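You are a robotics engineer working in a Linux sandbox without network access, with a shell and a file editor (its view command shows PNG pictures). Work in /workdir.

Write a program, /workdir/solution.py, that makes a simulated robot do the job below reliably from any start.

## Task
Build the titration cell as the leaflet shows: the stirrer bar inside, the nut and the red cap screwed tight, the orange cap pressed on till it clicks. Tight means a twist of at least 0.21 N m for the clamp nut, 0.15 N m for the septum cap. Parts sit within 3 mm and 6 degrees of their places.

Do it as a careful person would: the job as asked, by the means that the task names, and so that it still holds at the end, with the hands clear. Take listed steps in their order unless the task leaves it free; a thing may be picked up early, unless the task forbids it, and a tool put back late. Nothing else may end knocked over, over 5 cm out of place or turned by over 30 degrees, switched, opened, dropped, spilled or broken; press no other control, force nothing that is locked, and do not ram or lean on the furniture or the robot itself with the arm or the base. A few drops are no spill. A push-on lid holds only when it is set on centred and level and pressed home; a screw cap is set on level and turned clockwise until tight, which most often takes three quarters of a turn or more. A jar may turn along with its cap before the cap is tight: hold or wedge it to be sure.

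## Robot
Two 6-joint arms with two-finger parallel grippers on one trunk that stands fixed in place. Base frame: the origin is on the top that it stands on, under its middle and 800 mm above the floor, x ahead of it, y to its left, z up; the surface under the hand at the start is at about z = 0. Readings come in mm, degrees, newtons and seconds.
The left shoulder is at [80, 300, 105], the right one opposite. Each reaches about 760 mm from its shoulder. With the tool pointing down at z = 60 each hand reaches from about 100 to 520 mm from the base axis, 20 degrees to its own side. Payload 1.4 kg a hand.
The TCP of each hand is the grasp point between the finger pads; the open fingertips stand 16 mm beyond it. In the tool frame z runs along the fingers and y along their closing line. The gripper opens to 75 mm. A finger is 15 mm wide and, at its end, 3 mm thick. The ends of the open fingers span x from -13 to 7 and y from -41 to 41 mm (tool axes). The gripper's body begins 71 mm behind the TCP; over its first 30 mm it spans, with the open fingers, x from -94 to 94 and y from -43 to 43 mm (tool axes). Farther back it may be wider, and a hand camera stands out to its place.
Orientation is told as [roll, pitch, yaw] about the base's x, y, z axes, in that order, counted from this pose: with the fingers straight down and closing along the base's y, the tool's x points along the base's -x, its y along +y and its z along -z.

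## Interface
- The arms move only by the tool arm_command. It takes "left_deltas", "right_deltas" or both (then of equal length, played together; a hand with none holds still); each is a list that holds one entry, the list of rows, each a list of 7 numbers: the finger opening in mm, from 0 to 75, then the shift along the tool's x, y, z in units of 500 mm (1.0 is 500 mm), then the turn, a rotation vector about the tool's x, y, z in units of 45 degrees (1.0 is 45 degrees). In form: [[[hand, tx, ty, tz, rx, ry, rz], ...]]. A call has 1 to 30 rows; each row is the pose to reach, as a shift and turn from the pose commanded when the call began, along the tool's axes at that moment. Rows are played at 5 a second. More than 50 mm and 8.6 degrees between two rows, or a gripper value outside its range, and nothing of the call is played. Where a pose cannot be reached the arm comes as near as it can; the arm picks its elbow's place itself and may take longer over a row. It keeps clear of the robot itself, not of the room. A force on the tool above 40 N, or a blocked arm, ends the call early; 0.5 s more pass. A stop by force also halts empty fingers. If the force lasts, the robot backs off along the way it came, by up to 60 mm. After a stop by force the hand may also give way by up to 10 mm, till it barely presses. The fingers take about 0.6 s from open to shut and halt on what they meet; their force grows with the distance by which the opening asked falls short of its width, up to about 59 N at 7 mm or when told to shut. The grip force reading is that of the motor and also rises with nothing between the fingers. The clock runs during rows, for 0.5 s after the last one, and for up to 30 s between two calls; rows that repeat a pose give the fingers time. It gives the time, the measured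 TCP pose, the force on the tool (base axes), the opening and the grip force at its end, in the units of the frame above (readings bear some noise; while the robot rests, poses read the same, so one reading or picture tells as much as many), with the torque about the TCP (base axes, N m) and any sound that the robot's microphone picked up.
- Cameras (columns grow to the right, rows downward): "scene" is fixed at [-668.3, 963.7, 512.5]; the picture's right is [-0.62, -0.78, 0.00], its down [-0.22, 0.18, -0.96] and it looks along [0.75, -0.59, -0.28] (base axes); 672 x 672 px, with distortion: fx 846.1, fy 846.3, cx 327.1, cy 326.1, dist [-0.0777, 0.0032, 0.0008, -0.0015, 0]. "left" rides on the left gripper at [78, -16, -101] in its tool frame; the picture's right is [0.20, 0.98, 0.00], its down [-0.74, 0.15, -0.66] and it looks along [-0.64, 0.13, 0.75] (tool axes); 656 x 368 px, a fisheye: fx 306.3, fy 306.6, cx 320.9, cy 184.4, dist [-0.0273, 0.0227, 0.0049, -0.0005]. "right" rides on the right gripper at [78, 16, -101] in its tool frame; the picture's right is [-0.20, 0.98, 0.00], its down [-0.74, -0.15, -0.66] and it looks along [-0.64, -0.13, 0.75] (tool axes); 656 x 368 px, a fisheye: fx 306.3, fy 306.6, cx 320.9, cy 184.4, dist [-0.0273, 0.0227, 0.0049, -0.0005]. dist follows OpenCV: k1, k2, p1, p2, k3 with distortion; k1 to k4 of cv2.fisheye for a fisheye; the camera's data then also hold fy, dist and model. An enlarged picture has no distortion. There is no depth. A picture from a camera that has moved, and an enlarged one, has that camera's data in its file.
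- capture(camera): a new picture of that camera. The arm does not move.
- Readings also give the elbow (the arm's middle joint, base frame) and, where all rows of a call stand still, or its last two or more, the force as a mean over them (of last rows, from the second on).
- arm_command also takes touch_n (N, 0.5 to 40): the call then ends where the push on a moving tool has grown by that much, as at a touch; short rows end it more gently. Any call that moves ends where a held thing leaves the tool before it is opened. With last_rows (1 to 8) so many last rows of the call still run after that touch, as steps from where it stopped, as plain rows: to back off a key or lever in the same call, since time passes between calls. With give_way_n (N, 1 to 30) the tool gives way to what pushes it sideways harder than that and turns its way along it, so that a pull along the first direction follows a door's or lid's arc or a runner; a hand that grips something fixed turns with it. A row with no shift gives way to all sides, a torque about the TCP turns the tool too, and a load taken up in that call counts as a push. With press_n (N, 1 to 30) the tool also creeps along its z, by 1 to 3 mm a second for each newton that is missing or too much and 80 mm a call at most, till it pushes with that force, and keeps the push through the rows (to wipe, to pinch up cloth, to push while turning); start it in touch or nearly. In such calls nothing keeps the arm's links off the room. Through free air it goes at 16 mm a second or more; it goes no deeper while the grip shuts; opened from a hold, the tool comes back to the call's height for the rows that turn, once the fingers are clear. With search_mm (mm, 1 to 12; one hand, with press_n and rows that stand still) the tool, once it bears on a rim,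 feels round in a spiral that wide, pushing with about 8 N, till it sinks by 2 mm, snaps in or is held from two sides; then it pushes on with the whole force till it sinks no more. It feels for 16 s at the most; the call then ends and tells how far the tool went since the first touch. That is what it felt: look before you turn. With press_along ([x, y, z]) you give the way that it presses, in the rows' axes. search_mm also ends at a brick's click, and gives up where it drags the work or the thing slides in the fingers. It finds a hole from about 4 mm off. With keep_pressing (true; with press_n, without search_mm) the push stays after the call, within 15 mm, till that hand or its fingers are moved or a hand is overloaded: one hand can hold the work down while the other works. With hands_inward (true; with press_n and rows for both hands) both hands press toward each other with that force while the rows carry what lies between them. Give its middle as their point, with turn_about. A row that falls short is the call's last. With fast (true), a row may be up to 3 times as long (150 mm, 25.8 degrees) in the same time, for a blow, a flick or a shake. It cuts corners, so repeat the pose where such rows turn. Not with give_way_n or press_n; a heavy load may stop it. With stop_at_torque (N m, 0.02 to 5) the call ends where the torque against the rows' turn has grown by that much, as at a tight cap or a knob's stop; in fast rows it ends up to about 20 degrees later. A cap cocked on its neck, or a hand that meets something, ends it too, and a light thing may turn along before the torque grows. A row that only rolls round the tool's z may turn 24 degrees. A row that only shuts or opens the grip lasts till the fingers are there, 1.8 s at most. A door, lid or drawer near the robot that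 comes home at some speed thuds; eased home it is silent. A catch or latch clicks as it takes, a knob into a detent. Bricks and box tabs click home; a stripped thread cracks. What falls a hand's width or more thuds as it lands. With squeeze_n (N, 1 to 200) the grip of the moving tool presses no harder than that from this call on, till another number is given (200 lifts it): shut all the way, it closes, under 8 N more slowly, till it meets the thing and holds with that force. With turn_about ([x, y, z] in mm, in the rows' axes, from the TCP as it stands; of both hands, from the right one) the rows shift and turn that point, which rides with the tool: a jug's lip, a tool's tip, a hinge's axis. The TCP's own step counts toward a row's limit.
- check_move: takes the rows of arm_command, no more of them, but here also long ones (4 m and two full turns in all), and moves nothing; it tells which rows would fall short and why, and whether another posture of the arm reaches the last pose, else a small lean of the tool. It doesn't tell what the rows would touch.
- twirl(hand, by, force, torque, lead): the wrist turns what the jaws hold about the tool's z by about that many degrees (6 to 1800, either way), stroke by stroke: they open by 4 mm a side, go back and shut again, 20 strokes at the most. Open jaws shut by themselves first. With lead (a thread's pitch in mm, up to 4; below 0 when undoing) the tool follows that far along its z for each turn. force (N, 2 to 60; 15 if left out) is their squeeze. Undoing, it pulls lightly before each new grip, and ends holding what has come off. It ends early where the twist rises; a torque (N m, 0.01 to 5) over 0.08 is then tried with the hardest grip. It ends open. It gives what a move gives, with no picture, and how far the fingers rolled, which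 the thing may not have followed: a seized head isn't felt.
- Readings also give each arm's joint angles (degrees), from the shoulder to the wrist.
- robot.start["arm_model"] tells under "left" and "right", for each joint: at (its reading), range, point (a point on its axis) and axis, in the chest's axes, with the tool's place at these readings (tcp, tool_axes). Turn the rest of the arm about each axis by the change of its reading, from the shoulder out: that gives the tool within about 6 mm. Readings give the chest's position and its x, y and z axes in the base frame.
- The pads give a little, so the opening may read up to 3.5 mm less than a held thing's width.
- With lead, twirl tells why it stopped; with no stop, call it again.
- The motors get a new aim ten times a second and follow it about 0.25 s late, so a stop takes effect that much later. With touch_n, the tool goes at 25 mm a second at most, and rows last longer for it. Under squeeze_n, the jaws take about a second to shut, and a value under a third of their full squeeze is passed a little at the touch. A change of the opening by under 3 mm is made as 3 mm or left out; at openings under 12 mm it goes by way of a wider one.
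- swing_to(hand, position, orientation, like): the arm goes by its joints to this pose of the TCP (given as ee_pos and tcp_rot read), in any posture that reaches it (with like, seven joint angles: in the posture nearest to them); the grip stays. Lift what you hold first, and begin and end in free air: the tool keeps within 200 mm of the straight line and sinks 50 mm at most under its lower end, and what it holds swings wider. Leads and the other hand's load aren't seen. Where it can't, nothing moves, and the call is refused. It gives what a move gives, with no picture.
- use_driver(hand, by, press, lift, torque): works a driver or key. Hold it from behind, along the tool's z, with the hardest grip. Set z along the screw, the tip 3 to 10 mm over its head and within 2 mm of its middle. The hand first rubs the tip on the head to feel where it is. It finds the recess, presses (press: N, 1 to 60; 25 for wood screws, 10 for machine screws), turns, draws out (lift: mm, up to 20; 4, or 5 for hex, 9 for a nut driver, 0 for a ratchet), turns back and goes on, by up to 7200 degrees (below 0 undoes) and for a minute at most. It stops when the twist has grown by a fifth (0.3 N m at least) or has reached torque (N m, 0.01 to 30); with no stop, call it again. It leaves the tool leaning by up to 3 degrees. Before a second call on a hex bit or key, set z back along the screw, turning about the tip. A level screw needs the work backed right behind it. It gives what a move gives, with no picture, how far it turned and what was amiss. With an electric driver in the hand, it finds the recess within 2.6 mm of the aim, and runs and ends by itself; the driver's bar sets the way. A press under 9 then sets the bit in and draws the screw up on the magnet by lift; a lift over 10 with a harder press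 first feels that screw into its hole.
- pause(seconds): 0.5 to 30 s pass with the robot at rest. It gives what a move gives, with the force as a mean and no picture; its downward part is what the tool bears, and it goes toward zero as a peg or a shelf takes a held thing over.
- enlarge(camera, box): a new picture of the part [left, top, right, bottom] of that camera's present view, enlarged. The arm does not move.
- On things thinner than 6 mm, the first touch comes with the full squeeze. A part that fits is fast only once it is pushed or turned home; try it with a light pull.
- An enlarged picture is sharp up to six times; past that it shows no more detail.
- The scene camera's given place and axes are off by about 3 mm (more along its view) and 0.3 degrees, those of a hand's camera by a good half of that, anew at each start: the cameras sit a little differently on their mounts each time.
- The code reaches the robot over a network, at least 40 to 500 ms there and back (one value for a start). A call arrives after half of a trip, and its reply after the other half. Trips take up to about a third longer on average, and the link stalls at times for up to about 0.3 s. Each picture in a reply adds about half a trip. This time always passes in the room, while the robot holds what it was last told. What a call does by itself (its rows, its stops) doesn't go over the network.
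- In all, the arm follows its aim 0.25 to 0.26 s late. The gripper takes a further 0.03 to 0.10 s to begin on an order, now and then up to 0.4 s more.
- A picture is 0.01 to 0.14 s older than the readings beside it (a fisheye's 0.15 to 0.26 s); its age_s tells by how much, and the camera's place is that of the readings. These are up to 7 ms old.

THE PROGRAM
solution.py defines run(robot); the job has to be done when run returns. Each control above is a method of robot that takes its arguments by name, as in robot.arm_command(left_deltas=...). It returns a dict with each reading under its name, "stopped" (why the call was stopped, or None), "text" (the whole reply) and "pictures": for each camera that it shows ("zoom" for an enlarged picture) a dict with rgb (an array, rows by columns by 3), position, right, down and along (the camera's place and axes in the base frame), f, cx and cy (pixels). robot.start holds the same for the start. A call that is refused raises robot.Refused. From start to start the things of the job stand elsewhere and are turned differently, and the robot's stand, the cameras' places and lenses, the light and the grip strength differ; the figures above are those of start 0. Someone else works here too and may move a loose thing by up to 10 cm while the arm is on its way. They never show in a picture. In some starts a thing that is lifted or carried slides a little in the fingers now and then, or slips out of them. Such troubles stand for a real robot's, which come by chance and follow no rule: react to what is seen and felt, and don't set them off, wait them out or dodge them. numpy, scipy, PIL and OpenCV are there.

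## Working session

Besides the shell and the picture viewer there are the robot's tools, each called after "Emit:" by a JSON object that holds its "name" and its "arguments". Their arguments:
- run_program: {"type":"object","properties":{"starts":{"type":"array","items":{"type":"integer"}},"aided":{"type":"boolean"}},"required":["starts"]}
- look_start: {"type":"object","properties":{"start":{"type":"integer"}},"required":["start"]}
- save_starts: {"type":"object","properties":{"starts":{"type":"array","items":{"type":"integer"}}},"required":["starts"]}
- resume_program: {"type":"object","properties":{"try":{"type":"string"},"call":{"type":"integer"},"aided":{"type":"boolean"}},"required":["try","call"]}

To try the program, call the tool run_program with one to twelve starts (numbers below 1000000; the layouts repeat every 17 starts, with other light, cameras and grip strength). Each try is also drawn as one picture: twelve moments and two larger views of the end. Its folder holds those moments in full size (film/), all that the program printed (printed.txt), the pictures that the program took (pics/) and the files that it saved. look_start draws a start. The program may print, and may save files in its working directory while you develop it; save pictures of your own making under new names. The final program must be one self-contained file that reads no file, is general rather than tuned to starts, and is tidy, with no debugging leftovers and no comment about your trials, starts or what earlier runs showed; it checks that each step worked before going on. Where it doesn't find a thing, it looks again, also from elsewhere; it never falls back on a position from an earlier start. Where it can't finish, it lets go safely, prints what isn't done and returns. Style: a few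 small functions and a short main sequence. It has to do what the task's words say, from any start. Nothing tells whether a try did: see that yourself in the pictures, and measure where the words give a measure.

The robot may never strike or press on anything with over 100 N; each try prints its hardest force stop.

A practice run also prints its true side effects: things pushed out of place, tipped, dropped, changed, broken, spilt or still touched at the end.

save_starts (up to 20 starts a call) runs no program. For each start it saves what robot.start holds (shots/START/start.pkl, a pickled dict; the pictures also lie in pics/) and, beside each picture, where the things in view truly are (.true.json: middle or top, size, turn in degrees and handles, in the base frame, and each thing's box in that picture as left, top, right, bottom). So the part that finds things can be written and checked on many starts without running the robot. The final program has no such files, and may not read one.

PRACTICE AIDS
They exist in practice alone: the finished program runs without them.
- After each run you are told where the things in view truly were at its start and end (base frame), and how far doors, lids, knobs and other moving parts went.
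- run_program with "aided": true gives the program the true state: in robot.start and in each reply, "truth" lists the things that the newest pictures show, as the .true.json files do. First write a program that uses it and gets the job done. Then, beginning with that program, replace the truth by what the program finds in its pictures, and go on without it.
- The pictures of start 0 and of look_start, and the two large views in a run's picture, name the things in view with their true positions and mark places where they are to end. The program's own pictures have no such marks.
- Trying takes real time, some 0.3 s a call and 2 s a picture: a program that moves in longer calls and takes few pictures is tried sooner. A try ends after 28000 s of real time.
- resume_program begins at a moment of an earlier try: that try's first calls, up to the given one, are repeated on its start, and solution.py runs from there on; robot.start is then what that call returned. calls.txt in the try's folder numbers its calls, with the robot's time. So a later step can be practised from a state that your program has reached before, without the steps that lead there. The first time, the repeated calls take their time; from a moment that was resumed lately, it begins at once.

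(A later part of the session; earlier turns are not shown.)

View /tmp/a.png

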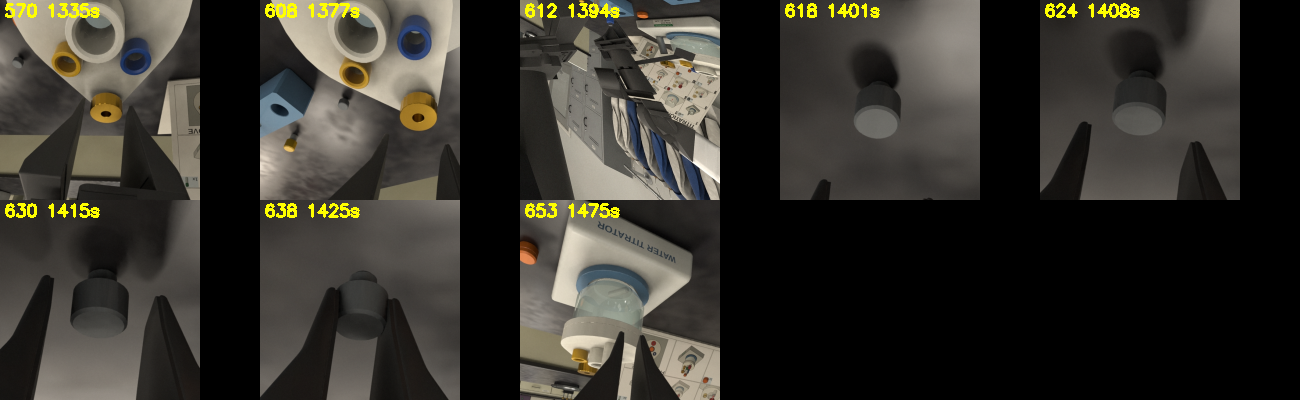

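```bash
cd /workdir; ls src; wc -l src/*; cat src/30_parts.py; cat dev/final.sh dev/mk.sh
```

```text
10_geometry.py
20_solids.py
30_parts.py
40_vision.py
50_kinematics.py
55_world.py
60_planning.py
70_rig.py
75_finding.py
80_skills.py
90_main.py
   89 src/10_geometry.py
  123 src/20_solids.py
  127 src/30_parts.py
  137 src/40_vision.py
   98 src/50_kinematics.py
  201 src/55_world.py
  333 src/60_planning.py
  134 src/70_rig.py
  277 src/75_finding.py
  380 src/80_skills.py
  101 src/90_main.py
 2000 total


# ---------------------------------------------------------------- the parts and the hands

class Part:
    """A thing on the bench.  Its origin is under its foot, with z along its axis.

    mark: the colour by which it is spotted, and between which heights its last solid has it.
    grip: its width where it is held, and the point of that axis to which the fingertips reach down.
    seat: the part that takes it, its place there, and how far it slides in.
    push: the most force that it may need to go in.
    rest: how high it rests in its seat before it is screwed down or clicked on.
    twist: the torque (N m) at which it is tight.
    foot: how high it stands in its holder.
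    tilts: the angles to the upright at which it can come to rest when it has fallen.
    """

    def __init__(self, solids, mark, grip=None, seat=None, push=0, rest=0, twist=0, foot=0, tilts=(90,), round=True):
        self.solids, self.round, self.foot, self.tilts = solids, round, foot, tilts
        self.push, self.rest, self.twist = push, rest, twist
        self.width, self.tips = grip or (None, None)
        self.host, self.seat, self.travel = seat or (None, None, None)
        coarse = skin(solids, 8)
        self.size, self.middle = norm(np.ptp(coarse, axis=0)) / 2, (coarse.min(0) + coarse.max(0)) / 2
        step = 2 if self.size < 200 else 8
        self.cloud, self.hull, paint = skin(solids, step), corners(coarse), skin(solids[-1:], step)
        self.length = self.cloud[:, 2].max()
        self.colour, low, high = mark
        self.paint = corners(paint[(paint[:, 2] >= low) & (paint[:, 2] <= high)])
        self.mark = (self.paint.min(0) + self.paint.max(0)) / 2
        self.mark_radius = np.sqrt(np.sort(np.ptp(self.paint, axis=0))[1:].prod()) / 2


def port(at, top, outer, bore):
    """A socket on the lid: a tube with a broken outer edge and a funnel into its bore."""
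    return Lathe([(outer, 20.4), (outer, top - 0.5), (outer - 0.5, top), (bore + 1.2, top),
                  (bore, top - 1.2), (bore, top - 12)], at, smooth=[5])


def rim(radius, height, at):
    return Lathe([(radius, height + 0.1), (radius, height)], at, smooth=[1])


def lid_solids():
    ear = circle(32) * 15 + [0, 66, 0]
    plate = [circle(64) * 48.7 + UP * 6.3, circle(64) * 49 + UP * 20.4, ear + UP * 6.3, ear + UP * 20.4]
    return [Block(np.vstack(plate)), Lathe([(0, 0), (49, 0), (49, 15)], smooth=[2]), rim(4.35, 20.4, (0, 66)),
            port((0, 0), 38.4, 15, 10.3), port((0, -31), 46.4, 8, 4.1),
            port((22, 20), 32.4, 9.4, 6.2), port((-22, 20), 32.4, 9.4, 6.2)]


def stand_solids():
    return [Lathe([(42.25, 65), (42.25, 112), (38.75, 112)], clear=True, smooth=[0]),
            Lathe([(8, 41), (8, 112), (4, 112), (4, 133), (3, 134), (0, 134)], (0, 66)),
            Lathe([(46, 41), (46, 49), (0, 49)]), box((-70, -68.3, 0), (70, 87.7, 41), 4.3)]


def holder_solids(length, height, holes):
    corner = (length / 2, 19), (length / 2 - 3, 22)
    block = [(a * x, b * y, z) for x, y in corner for a in (-1, 1) for b in (-1, 1) for z in (0, height)]
    return [rim(radius, height, (x, 0)) for x, radius in holes] + [Block(block)]


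def leaflet_solids():
    sheet = [(x, y + d, z) for x in (-210, 210) for y, z in ((-96, 0), (90, 265)) for d in (0, 2)]
    return [box((-210, -90, 0), (210, 96, 1)), Block(sheet)]


def turned(*profile):
    return Lathe([(0, profile[0][1]), *profile, (0, profile[-1][1])])


PARTS = {
    "stand": Part(stand_solids(), ("white", 0, 41), round=False),
    "electrode holder": Part(holder_solids(157, 50, [(-55.5, 11.2), (0, 7.2), (55.5, 7.2)]),
                             ("pale blue", 0, 50), round=False),
    "stopper holder": Part(holder_solids(137, 21, [(-49.5, 5.2), (0, 5.2), (49.5, 7.2)]),
                           ("pale blue", 0, 21), round=False),
    "leaflet": Part(leaflet_solids(), ("paper", 0, 265), round=False),
    "stirrer bar": Part([turned((2, 0), (4, 2), (4, 28), (2, 30))], ("grey", 10, 30),
                        grip=(8, (0, 0, 17)), seat=("stand", (0, 0, 64), 48)),
    "lid": Part(lid_solids(), ("blue", 20, 33),
                grip=(16, (0, -31, 29)), seat=("stand", (0, 0, 105.7), 22), push=10, round=False),
    "clamp nut": Part([turned((4.4, 1), (5.4, 0), (8.2, 0), (8.7, 0.5), (8.7, 5), (13.5, 5), (14, 5.5), (14, 16.6),
                              (13.6, 17), (4.45, 17))], ("brass", 5, 17), tilts=(43, 90, 180),
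                      grip=(28, (0, 0, 5)), seat=("lid", (0, 66, 20.4), 8), push=5, rest=7.4, twist=0.21),
    "septum": Part([turned((3.2, 0), (4, 0.7), (4, 6.1), (7.5, 6.1), (7.5, 15.2), (6.7, 16))], ("grey", 6, 16),
                   grip=(15, (0, 0, 8)), seat=("lid", (0, -31, 40.3), 6), push=20, tilts=(58, 90, 180)),
    "red cap": Part([turned((8.3, 1.1), (9.6, 0), (12.45, 0), (12.5, 16.5), (12.5, 17.5), (12.45, 20.5), (12, 21),
                            (3.45, 21))], ("red", 0, 21), tilts=(90, 180),
                    grip=(25, (0, 0, 7)), seat=("lid", (0, -31, 39.3), 17), push=5, rest=4.1, twist=0.15),
    "yellow stopper": Part([turned((5.2, 0), (6, 0.8), (6, 14.1), (9, 14.1), (9, 30.5), (7.5, 32))], ("yellow", 14, 32),
                           grip=(18, (0, 0, 20)), seat=("lid", (22, 20, 18.4), 14), push=20, tilts=(90, 180)),
    "blue electrode": Part([turned((6, 0), (6, 76.5)),
                            turned((8.5, 76.5), (8.5, 107), (6.5, 109), (4.5, 109), (4.5, 118))], ("blue", 76, 109),
                           grip=(17, (0, 0, 92)), seat=("lid", (-22, 20, -44.1), 76.5), push=20, foot=6),
    "green electrode": Part([turned((9.1, 0), (10.1, 1.2), (10.1, 72)),
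                             turned((13, 72), (12.9, 97.9), (7.7, 98), (6.1, 96.7))], ("green", 72, 98),
                            grip=(26, (0, 0, 86)), seat=("lid", (0, 0, -33.6), 72), push=20),
    "drying tube": Part([turned((5.1, 0), (5.9, 0.8), (5.9, 13)), Lathe([(9.5, 13), (9.55, 63)], clear=True),
                         turned((7.65, 15.7), (7.65, 50.4))], ("tan", 15, 51),
                        grip=(19, (0, 0, 42)), seat=("green electrode", (0, 0, 85), 13), push=15, foot=37),
    "orange cap": Part([turned((9.6, 1.1), (10.9, 0), (12, 0), (12.5, 0.45), (12.5, 9.45), (12.5, 14), (10.5, 16))],
                       ("orange", 0, 16), tilts=(90, 180),
                       grip=(25, (0, 0, 4)), seat=("drying tube", (0, 0, 55), 8), push=35, rest=2),
}
STEPS = [name for name in PARTS if PARTS[name].host]
BAR, CAP = "stirrer bar", "orange cap"


def finger(sign):
    def hull(*sections):
        return Block([(x, sign * y, z) for z, back, thick in sections for x in (back, 7) for y in (0, thick)])
    return [hull((15.5, -4, 3), (-13, -35, 7), (-28, -55, 13)), hull((-28, -55, 13), (-40, -90, 18), (-70, -95, 25))]


SIDES = {"left": 1, "right": -1}
FINGERS = {sign: finger(sign) for sign in (-1, 1)}
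PALMS = {side: [box((-94, -43, -80), (7, 43, -55)), Lathe([(30, -170), (30, -80)], (-44, 0)),
                box((76, -18 * sign - 12, -124), (100, -18 * sign + 12, -103)),
                box((-14, -18 * sign - 5, -120), (76, -18 * sign + 5, -110))] for side, sign in SIDES.items()}
PAD = np.array([-1.0, 0, 8])
MOUNTS = [([Lathe([(48, 0), (48, 45), (28, 45), (28, 120)])], pose()),
          ([Lathe([(20, 0), (20, 600)])], pose(UP * 100, rot([0, -19, 0])))] + [
    ([Lathe([(48, 0), (53, 60), (53, 152), (0, 152)]), box((-38, -102, -1), (38, 102, 2))], pose((60, 300 * sign, 0)))
    for sign in SIDES.values()]
FIXTURES = np.vstack([carry(T, skin(solids, 6)) for solids, T in MOUNTS])
#!/bin/bash
# builds the deliverable: the sources alone, two blank lines between the sections
cd /workdir; python3 - <<'PY'
import glob,ast
s='\n\n\n'.join(open(f).read().strip('\n') for f in sorted(glob.glob('src/*.py')))+'\n'
ast.parse(s); open('solution.py','w').write(s)
PY
#!/bin/bash
cd /workdir; cat src/*.py dev/devtools.py "$@" > solution.py; python3 -c "
import ast;ast.parse(open('solution.py').read())"
```

```bash
cd /workdir; cat src/80_skills.py
```

```text
# ---------------------------------------------------------------- taking and leaving

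FIRM, LIGHT = 200, 12  # the squeeze to hold with, and one at which the fingers slip before a thread suffers


def check_stand(rig):
    """Make sure that the stand, the largest obstacle, has not moved, if any camera faces it."""
    facing = [side for side in SIDES if rig.world.shows(rig.lenses[side], "stand") > 0.6]
    if facing and not any(rig.look(side, "stand", 0.47) for side in facing):
        raise Mishap("the stand is not where it was")


def approach(rig, name, aside=False):
    """Plan how to take a part and go over it.  Grasps that the robot itself is in the way of are ruled out."""
    world = rig.world
    for _ in range(12):
        plan = plan_move(world, name, aside)
        if not plan:
            break
        side, held, opening, stopover = plan
        tool = world[name] @ held
        rig.park(other(side))
        rig.fingers(side, opening)
        around = [shifted(tool, by) for by in circle(5) * 3]
        if rig.reach(side, shifted(tool, UP * lift_of(name, world[name])), around):
            return side, held, stopover
        world.snags[side].append(tool)
    raise Mishap(f"no hand gets at the {name}")


def grab(rig, side, name, held):
    """Come down on a part, looking at it on the way, and shut the fingers at a pose in its frame."""
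    world = rig.world
    check_stand(rig)
    for height in (lift_of(name, world[name]), 14, 0):
        if not rig.settle(side, shifted(world[name] @ held, UP * height), 1.0):
            raise Mishap(f"the {side} hand does not get at the {name}")
        if not rig.look(side, name) and (height > 14 or world.shows(rig.lenses[side], name) > 0.5):
            raise Mishap(f"the {name} is not where it was")
    rig.settle(side, world[name] @ held, 0.7)
    rig.taken_from = world.read[side], inv(world[side]) @ world[name]
    pinch(rig, side, name, FIRM)
    centre_in_hand(world, side, name)


def move(rig, name, aside=False):
    """Pick a part up.  Returns the hand, or None if the part had to be left at a stopover."""
    world = rig.world
    side, held, stopover = approach(rig, name, aside)
    grab(rig, side, name, held)
    rig.shift(side, UP * lift_of(name, world[name]), 5)
    allow_slip(world, name)
    rig.look(side, name)
    if stopover is None:
        return side
    set_down(rig, side, name, stopover @ holding_turn(world, side, name, stopover, False))
    if not upright(stopover):
        find_again(rig, name, stopover[:3, 3])
    return None


def take(rig, name):
    """Pick a part up so that it can go into its seat.  Returns the hand."""
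    for _ in range(6):
        side = move(rig, name)
        if side:
            return side
    raise Mishap(f"no hold on the {name} suits its seat")


def make_way(rig, name):
    """If another part keeps the hands from this one, put it aside."""
    thing = None if plan_move(rig.world, name) else in_the_way(rig.world, name)
    if thing:
        find_again(rig, thing, rig.world[thing][:3, 3])
        move(rig, thing, True)


def width_in_hand(world, side, name):
    return float(span(PARTS[name], inv(world[name]) @ world[side]))


def pinch(rig, side, name, squeeze):
    if abs(rig.fingers(side, 0, squeeze_n=squeeze) - width_in_hand(rig.world, side, name) + 1.5) > 4:
        raise Mishap(f"the fingers missed the {name}")


def at_grip(world, name, mm, degrees):
    """The doubt of a held part that may have shifted, and turned about the spot where it is held."""
    arm = lever(-world.local[name][:3, :3] @ PARTS[name].tips)
    return arm @ spread(mm, degrees) @ arm.T


def centre_in_hand(world, side, name):
    """A part now moves with the fingers.  If they hold its sides, they have drawn it into their middle."""
    world.hand_over(name, side)
    world.loosen(name, at_grip(world, name, (0.3, 3, 0.3), (3, 1, 3)))
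    T = world.local[name]
    axis, grip = T[:3, 2], carry(T, PARTS[name].tips)
    rows = np.array([[0, 1, 0, 0, 0, 0], [0, 0, 0, *np.cross(axis, [0, 1, 0])]]) @ lever(grip - T[:3, 3])
    if abs(axis[1]) < 0.7:
        world.constrain(name, rows, [-grip[1], -np.degrees(axis[1])], [0.15, 0.4])


def allow_slip(world, name):
    """Allow for a held part having slid down or swung between the fingers."""
    down = np.r_[world[world.parent[name]][2, :3] * [1, 0, 1], 0, 0, 0]
    world.loosen(name, np.outer(down, down) + at_grip(world, name, (0.25, 0.03, 0.25), (0.1, 1.5, 0.1)))


def lower(rig, side, name, floor, slow_over):
    """Let a held part down till it rests on something or is 3 mm under a height; slowly over another."""
    world = rig.world

    def behind():
        return (world.read[side] - rig.aim[side])[2, 3]

    for _ in range(20):
        height = world[name][2, 3]
        if behind() > 5 or height < floor - 3:
            break
        rig.shift(side, -UP * min(max(height - floor, 0) + 3, 7 if height > slow_over else 20), 1.5)
    rig.shift(side, UP * max(behind() - 3, 0), 1.5)


def let_go(rig, side, name, parent):
    """Open the fingers and draw them away."""
    world = rig.world
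    world.hand_over(name, parent)
    world.loosen(name, spread(1, 1.5))
    rig.aim[side] = world.read[side]
    rig.fingers(side, min(width_in_hand(world, side, name) + SLACK, 75), squeeze_n=FIRM)
    rig.shift(side, UP * 28 - world[side][:3, 2] * 10, 5)


def set_down(rig, side, name, rest):
    """Leave a held part at a pose on the bench or in its holder."""
    world = rig.world
    if not rig.reach(side, shifted(rest @ inv(world.local[name]), UP * lift_of(name, rest))):
        raise Mishap(f"the {name} cannot be set down")
    allow_slip(world, name)
    rig.look(side, name)
    rig.settle(side, shifted(rest @ inv(world.local[name]), UP * (lift_of(name, rest) - 22)))
    lower(rig, side, name, rest[2, 3] - 6, 0)
    let_go(rig, side, name, None)
    world.loosen(name, spread((1, 1, 5), 1))
    tilt = swing(world[name][:3, 2], rest[:3, 2])
    world.constrain(name, np.eye(6)[2:5], [rest[2, 3] - world[name][2, 3], *tilt[:2]], [0.2, 0.3, 0.3])


# ---------------------------------------------------------------- fitting in

def off_seat(world, name):
    """How far a part is beside its seat and over it, and by how much it is turned against it."""
    part, T, seat = PARTS[name], world[name], seat_pose(world, name)
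    offset = carry(T - seat, UP * part.travel)
    return norm(offset[:2]), offset[2], angle(T[:3, 2], seat[:3, 2]) if part.round else norm(gap(seat, T)[3:])


def in_seat(world, name, play):
    """Whether a part has entered its seat and is less than `play` over its end."""
    beside, over, turned_by = off_seat(world, name)
    return beside < 3.5 and -3 < over < play and turned_by < 6


def note_seated(world, name):
    """Take in that a part sits in its seat."""
    T = world.local[name]
    misses = [*(PARTS[name].seat - T[:3, 3]), *swing(T[:3, 2], UP)[:2]]
    world.constrain(name, np.eye(6)[:5], misses, [0.3, 0.3, 0.5, 0.5, 0.5])


def post_watcher(rig, side, name, tool):
    """Put the free hand where its camera sees a held part's foot from another side than the working one."""
    world, part = rig.world, PARTS[name]
    eye = carry(tool, world.local[side + " camera"][:3, 3])
    foot = tool @ world.local[name]
    targets = np.vstack([carry(foot, circle(6) * part.width / 2 + UP * z) for z in (-4, 2, 8, 14)])
    tools = np.array([shifted(tool, UP * z) for z in (-part.travel, 0, 40)])
    keep_off = [robot_cloud(world, side, tools), robot_cloud(world, side, world[side])]
    goal = viewpoint(world, other(side), targets, 230, keep_off, [eye], name, world.arm_bodies(side, tool))
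    rig.grip[other(side)] = 75
    return goal is not None and rig.travel(other(side), goal)


def look_at_seat(rig, hands, name):
    """Measure a part and what is built so far.  Returns which of these things were seen."""
    world, seen = rig.world, set()
    built = ["stand"] + [thing for thing in world.things if world.parent[thing] in PARTS and thing != name]
    framed = {name, PARTS[name].host, *(thing for thing in built if PARTS[thing].round)}
    around = np.vstack([carry(world[thing], PARTS[thing].hull) for thing in framed])
    for hand in hands:
        view = rig.picture(hand, around)
        for thing in built:
            least = SEEN if thing == PARTS[name].host else CLEAR
            if world.shows(view, thing) > 0.4 and world.measure(view, thing, least):
                seen.add(thing)
        if world.measure(view, name):
            seen.add(name)
    return seen


def over_seat(world, name, turn, height):
    """The tool pose that holds a part at a height over the mouth of its seat."""
    return shifted(seat_pose(world, name) @ turn @ inv(world.local[name]), UP * (PARTS[name].travel + height))


def bring(rig, side, name):
    """Carry a part to over its seat.  Returns its spin there, and the hands that watch it."""
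    world = rig.world
    turn = holding_turn(world, side, name, seat_pose(world, name), True)
    watched = post_watcher(rig, side, name, over_seat(world, name, turn, 4))
    check_stand(rig)
    if not (watched and rig.travel(side, over_seat(world, name, turn, HOVER))):
        if not rig.reach(side, over_seat(world, name, turn, HOVER)):
            raise Mishap(f"the {name} cannot be brought over its seat")
        watched = post_watcher(rig, side, name, over_seat(world, name, turn, 4))
    return turn, [other(side), side] if watched else [side]


def align(rig, side, name, turn, hands):
    """Line a held part up just over the mouth of its seat."""
    world = rig.world
    entry = (0, 0, 0) if PARTS[name].round else PARTS["clamp nut"].seat  # the lid meets the stud first
    allow_slip(world, name)
    for height in (HOVER, 4, 4):
        rig.settle(side, over_seat(world, name, turn, height), 0.5, carry(world.local[name], entry))
        if not look_at_seat(rig, hands, name) > {name}:
            raise Mishap(f"the {name} cannot be seen over its seat")
    rig.settle(side, over_seat(world, name, turn, 3), 0.4, carry(world.local[name], entry))


def press(rig, side, point, force):
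    """Push straight down at a point, stir a little to overcome friction, and ease off again."""
    start, read = rig.aim[side], rig.world.read[side]
    ramp = [start @ inv(read) @ rig.world.links[side].straining(read, point, f)
            for f in np.linspace(0, force, int(force / 2) + 2)]
    stir = [shifted(ramp[-1], by) for by in circle(6) * 2.5]
    if rig.play(side, ramp[1:] + stir + ramp[-1:], rest=2):
        rig.play(side, ramp[-2::-1], rest=1)
    else:
        rig.play(side, [start], rest=1)


def clicked(rig):
    return "snap" in rig.heard or "click" in rig.heard


def push_home(rig, side, name, hands):
    """Let a part down and push it ever harder, as long as it is in line.  True if it is in."""
    world, part = rig.world, PARTS[name]
    floor = seat_pose(world, name)[2, 3]
    for force in range(0, part.push + 1, 5):
        if force > 10 and len(hands) > 1:
            rig.park(hands.pop(0))
        if force:
            press(rig, side, world[name][:3, 3], force)
        if not in_seat(world, name, part.rest + 2):
            lower(rig, side, name, floor, floor + part.travel - 5)
        allow_slip(world, name)
        look_at_seat(rig, hands, name)
        beside, over, _ = off_seat(world, name)
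        if name == CAP:
            if clicked(rig):
                return True
        elif in_seat(world, name, part.rest + 1) and (part.twist or force >= 10):
            return True
        if beside > 2.2 and over > max(part.travel - 3, part.rest + 2):
            return False
    return in_seat(world, name, 0.5 if name == CAP else part.rest + 2)


def insert(rig, side, name, turn, hands):
    """Get a part that is held over its seat into it, in a few attempts."""
    world, part = rig.world, PARTS[name]
    for _ in range(4):
        align(rig, side, name, turn, hands)
        if push_home(rig, side, name, hands):
            return
        if in_seat(world, name, part.rest + 2):
            break
        rig.shift(side, UP * (part.travel + HOVER - off_seat(world, name)[1]), 3)
        world.unsettle(name)
    raise Mishap(f"the {name} does not go in")


def drop_in(rig, side, name, turn, hands):
    """Let the stirrer bar go just over the vessel's floor, and feel that it has left the fingers."""
    world = rig.world
    align(rig, side, name, turn, hands)
    if not rig.shift(side, -UP * (PARTS[name].travel + 3), 3):
        raise Mishap(f"the {name} does not go in")
    let_go(rig, side, name, "stand")
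    if rig.fingers(side, 0) > 3:
        world.hand_over(name, side)
        raise Mishap(f"the {name} is still in the fingers")
    world.forget(name)


# ---------------------------------------------------------------- screwing

def about(point, degrees):
    return pose(point) @ spin(degrees) @ pose(-point)


def stroke_range(world, side, name):
    """How far the hand can swing clockwise and back about a part's axis, in degrees."""
    room, axis = Room(world, [name]), world[name][:3, 3]
    steps = np.arange(1, 25) * 5
    free = [room.rate(side, np.array([about(axis, way * a) @ world[side] for a in steps]),
                      PARTS[name].width + AIRS[0], -UP * off_seat(world, name)[1]) for way in (-1, 1)]
    return [5 * int(np.cumprod(scores > 0.25).sum()) for scores in free]


def swing_hand(rig, side, axis, degrees, step, **options):
    """Turn the hand's command about an upright axis, keeping the strain that it has."""
    world, count = rig.world, int(abs(degrees) / step) + 1
    strain = rig.aim[side] @ inv(world.read[side])
    turns = [about(axis, degrees * (k + 1) / count) for k in range(count)]
    return rig.play(side, [strain @ world.reading_for(side, T @ world[side]) for T in turns], rest=1, **options)


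def twist(rig, side, axis):
    """The torque (N m) with which a part resists being turned clockwise about its axis."""
    arm = (rig.world[side][:3, 3] - axis) / 1000
    return rig.reply[side + "_torque"][2] + np.cross(arm, rig.reply[side + "_wrist_force"])[2]


def regrip(rig, side, name, hold, squeeze):
    """Open, swing round to a hold given by the tool's pose against the part's origin, and shut again."""
    world = rig.world
    rig.aim[side] = world.read[side]
    rig.fingers(side, PARTS[name].width + AIRS[0])
    swing_hand(rig, side, world[name][:3, 3], gap(world[side], hold)[5], 5.5)
    world.loosen(name, spread((0.3, 0.3, 0.5), 0.3))
    if name not in look_at_seat(rig, [side], name) or off_seat(world, name)[0] > 3.5:
        raise Mishap(f"the {name} came off its thread")
    rig.settle(side, shifted(hold, world[name][:3, 3]), 0.8)
    pinch(rig, side, name, squeeze)


def tighten(rig, side, name, room):
    """Turn a firmly held part in small steps, to well over the twist it needs.  Returns the twist reached."""
    axis, needed = rig.world[name][:3, 3], PARTS[name].twist
    turned_by, most, twists = 0, 0, [0, 0]
    while turned_by < (20 if most < 0.09 else room) and most < min(needed + 0.18, twists[-1] + 0.25):
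        step = 2 if most < 0.12 else 0.8
        swing_hand(rig, side, axis, -step, 1)
        twists.append(twist(rig, side, axis))
        turned_by, most = turned_by + step, max(most, np.median(twists[-3:]))
    return most


def screw(rig, side, name):
    """Run a part down its thread stroke by stroke in a light grip, then tighten it in a firm one."""
    world, part = rig.world, PARTS[name]
    rig.park(other(side))
    ahead, back = stroke_range(world, side, name)
    stroke = min(ahead + back, 120)
    if stroke < 20:
        raise Mishap(f"no room to turn the {name}")
    back = np.clip(stroke / 2, stroke - ahead, back)
    hold = spin(back) @ shifted(world[side], -world[name][:3, 3])
    world.hand_over(name, part.host)
    pinch(rig, side, name, LIGHT)
    degrees = stroke - back
    for _ in range(int(3600 / stroke)):
        axis, rig.aim[side] = world[name][:3, 3], shifted(world.read[side], -UP * 3)
        free = swing_hand(rig, side, axis, -degrees, 4.5, stop_at_torque=0.2) and twist(rig, side, axis) < 0.17
        if not free or in_seat(world, name, 0.2):
            regrip(rig, side, name, spin(min(15 - stroke / 2, 0)) @ hold, FIRM)
            reached = tighten(rig, side, name, min(stroke, 15 + stroke / 2, 45))
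            if reached > part.twist + 0.1:
                print(f"tight: {name}, {reached:.2f} N m")
                return
        regrip(rig, side, name, hold, LIGHT)
        degrees = stroke
    raise Stuck(f"the {name} does not get tight")
```

```bash
cd /workdir; cat src/90_main.py
```

```text
# ---------------------------------------------------------------- the job

def free_hands(rig):
    """Let go of what is in its seat, put back what is not, and take both hands away."""
    world = rig.world
    for side in SIDES:
        for name in rig.load(side):
            if in_seat(world, name, PARTS[name].rest + 2.5):
                let_go(rig, side, name, PARTS[name].host)
        if not rig.load(side):
            rig.aim[side] = world.read[side]
            rig.fingers(side, min(world.opening[side] + SLACK, 75), squeeze_n=FIRM)
        if world[side][2, 3] < 240:
            rig.shift(side, UP * 30 - world[side][:3, 2] * 10, 5)
        rig.park(side)
    for side in SIDES:
        for name in rig.load(side):
            read, held = rig.taken_from
            set_down(rig, side, name, world.true_tool(side, read)[0] @ held)
            rig.park(side)


def take_stock(rig, name):
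    """After a mishap, see where the fixtures and the part now are; the part may have slid into its seat."""
    world, part = rig.world, PARTS[name]
    for fixture in filter(world.knows, ["stand", *HOLDERS]):
        if not inspect(rig, fixture):
            find_again(rig, fixture, world[fixture][:3, 3])
    last = world[name][:3, 3] if world.knows(name) else None
    if last is not None and name != BAR and off_seat(world, name)[0] < 15:
        world.put(name, pose(part.seat + UP * part.rest / 2), spread((1, 1, 2 + part.rest / 2), 2), part.host)
        if inspect(rig, name):
            return
    find_again(rig, name, last)


def install(rig, name):
    """Take a part, bring it into its seat, fasten it and check that it stays there."""
    world, part = rig.world, PARTS[name]
    if in_seat(world, name, part.rest + 2.5):
        side, held, _ = approach(rig, name)
        hands = [side]
        grab(rig, side, name, held)
        if not push_home(rig, side, name, hands):
            raise Mishap(f"the {name} does not go in")
    else:
        side = take(rig, name)
        turn, hands = bring(rig, side, name)
        if name == BAR:
            return drop_in(rig, side, name, turn, hands)
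        insert(rig, side, name, turn, hands)
    if part.twist:
        screw(rig, side, name)
        hands = [side]
    let_go(rig, side, name, part.host)
    if name == CAP and clicked(rig):
        print("clicked:", name)
        note_seated(world, name)
    if name not in look_at_seat(rig, hands, name) or not in_seat(world, name, 2.5):
        raise Mishap(f"the {name} does not sit in its place")
    note_seated(world, name)


def persist(rig, name):
    """Install a part; after a mishap, clear the hands, take stock and go on from there."""
    rig.heard = ""
    for attempt in range(6):
        try:
            if attempt:
                free_hands(rig)
                take_stock(rig, name)
                make_way(rig, name)
            return install(rig, name)
        except (Mishap, rig.robot.Refused) as mishap:
            print(mishap)
            for side in SIDES:
                rig.world.snags[side].append(rig.world[side])
    raise Stuck(f"the {name} could not be put in place")


def run(robot):
    rig, todo = Rig(robot), list(STEPS)
    try:
        for side in SIDES:
            rig.shift(side, UP * 15)
            rig.park(side)
        survey(rig)
        unseen = missing(rig.world, ["stand", *STEPS])
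        if unseen:
            raise Stuck(f"not found: {', '.join(unseen)}")
        while todo:
            persist(rig, todo[0])
            print("in place:", todo.pop(0))
    except Exception as trouble:  # whatever it is, the hands have to let go
        print(f"{trouble}; not done: {', '.join(todo)}")
    try:
        free_hands(rig)
    except (Mishap, robot.Refused) as trouble:
        print(f"{trouble}; the hands may not be clear")
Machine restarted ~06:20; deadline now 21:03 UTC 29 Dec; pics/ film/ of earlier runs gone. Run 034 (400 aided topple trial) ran
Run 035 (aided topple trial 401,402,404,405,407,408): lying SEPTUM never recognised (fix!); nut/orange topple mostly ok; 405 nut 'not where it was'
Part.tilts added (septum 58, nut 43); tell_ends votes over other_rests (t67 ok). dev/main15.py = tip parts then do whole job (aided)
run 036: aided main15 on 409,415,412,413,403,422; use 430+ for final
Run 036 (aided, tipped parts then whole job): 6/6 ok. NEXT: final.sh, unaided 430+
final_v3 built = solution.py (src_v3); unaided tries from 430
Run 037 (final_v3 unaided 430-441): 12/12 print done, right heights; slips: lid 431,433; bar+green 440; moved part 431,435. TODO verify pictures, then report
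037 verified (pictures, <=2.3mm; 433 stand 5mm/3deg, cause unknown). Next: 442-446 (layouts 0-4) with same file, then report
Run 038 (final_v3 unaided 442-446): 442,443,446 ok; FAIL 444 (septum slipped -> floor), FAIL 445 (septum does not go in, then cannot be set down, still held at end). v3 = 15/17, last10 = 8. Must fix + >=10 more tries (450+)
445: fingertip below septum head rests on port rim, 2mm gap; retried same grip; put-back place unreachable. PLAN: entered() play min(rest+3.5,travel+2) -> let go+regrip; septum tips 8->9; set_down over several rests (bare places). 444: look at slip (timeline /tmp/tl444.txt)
```

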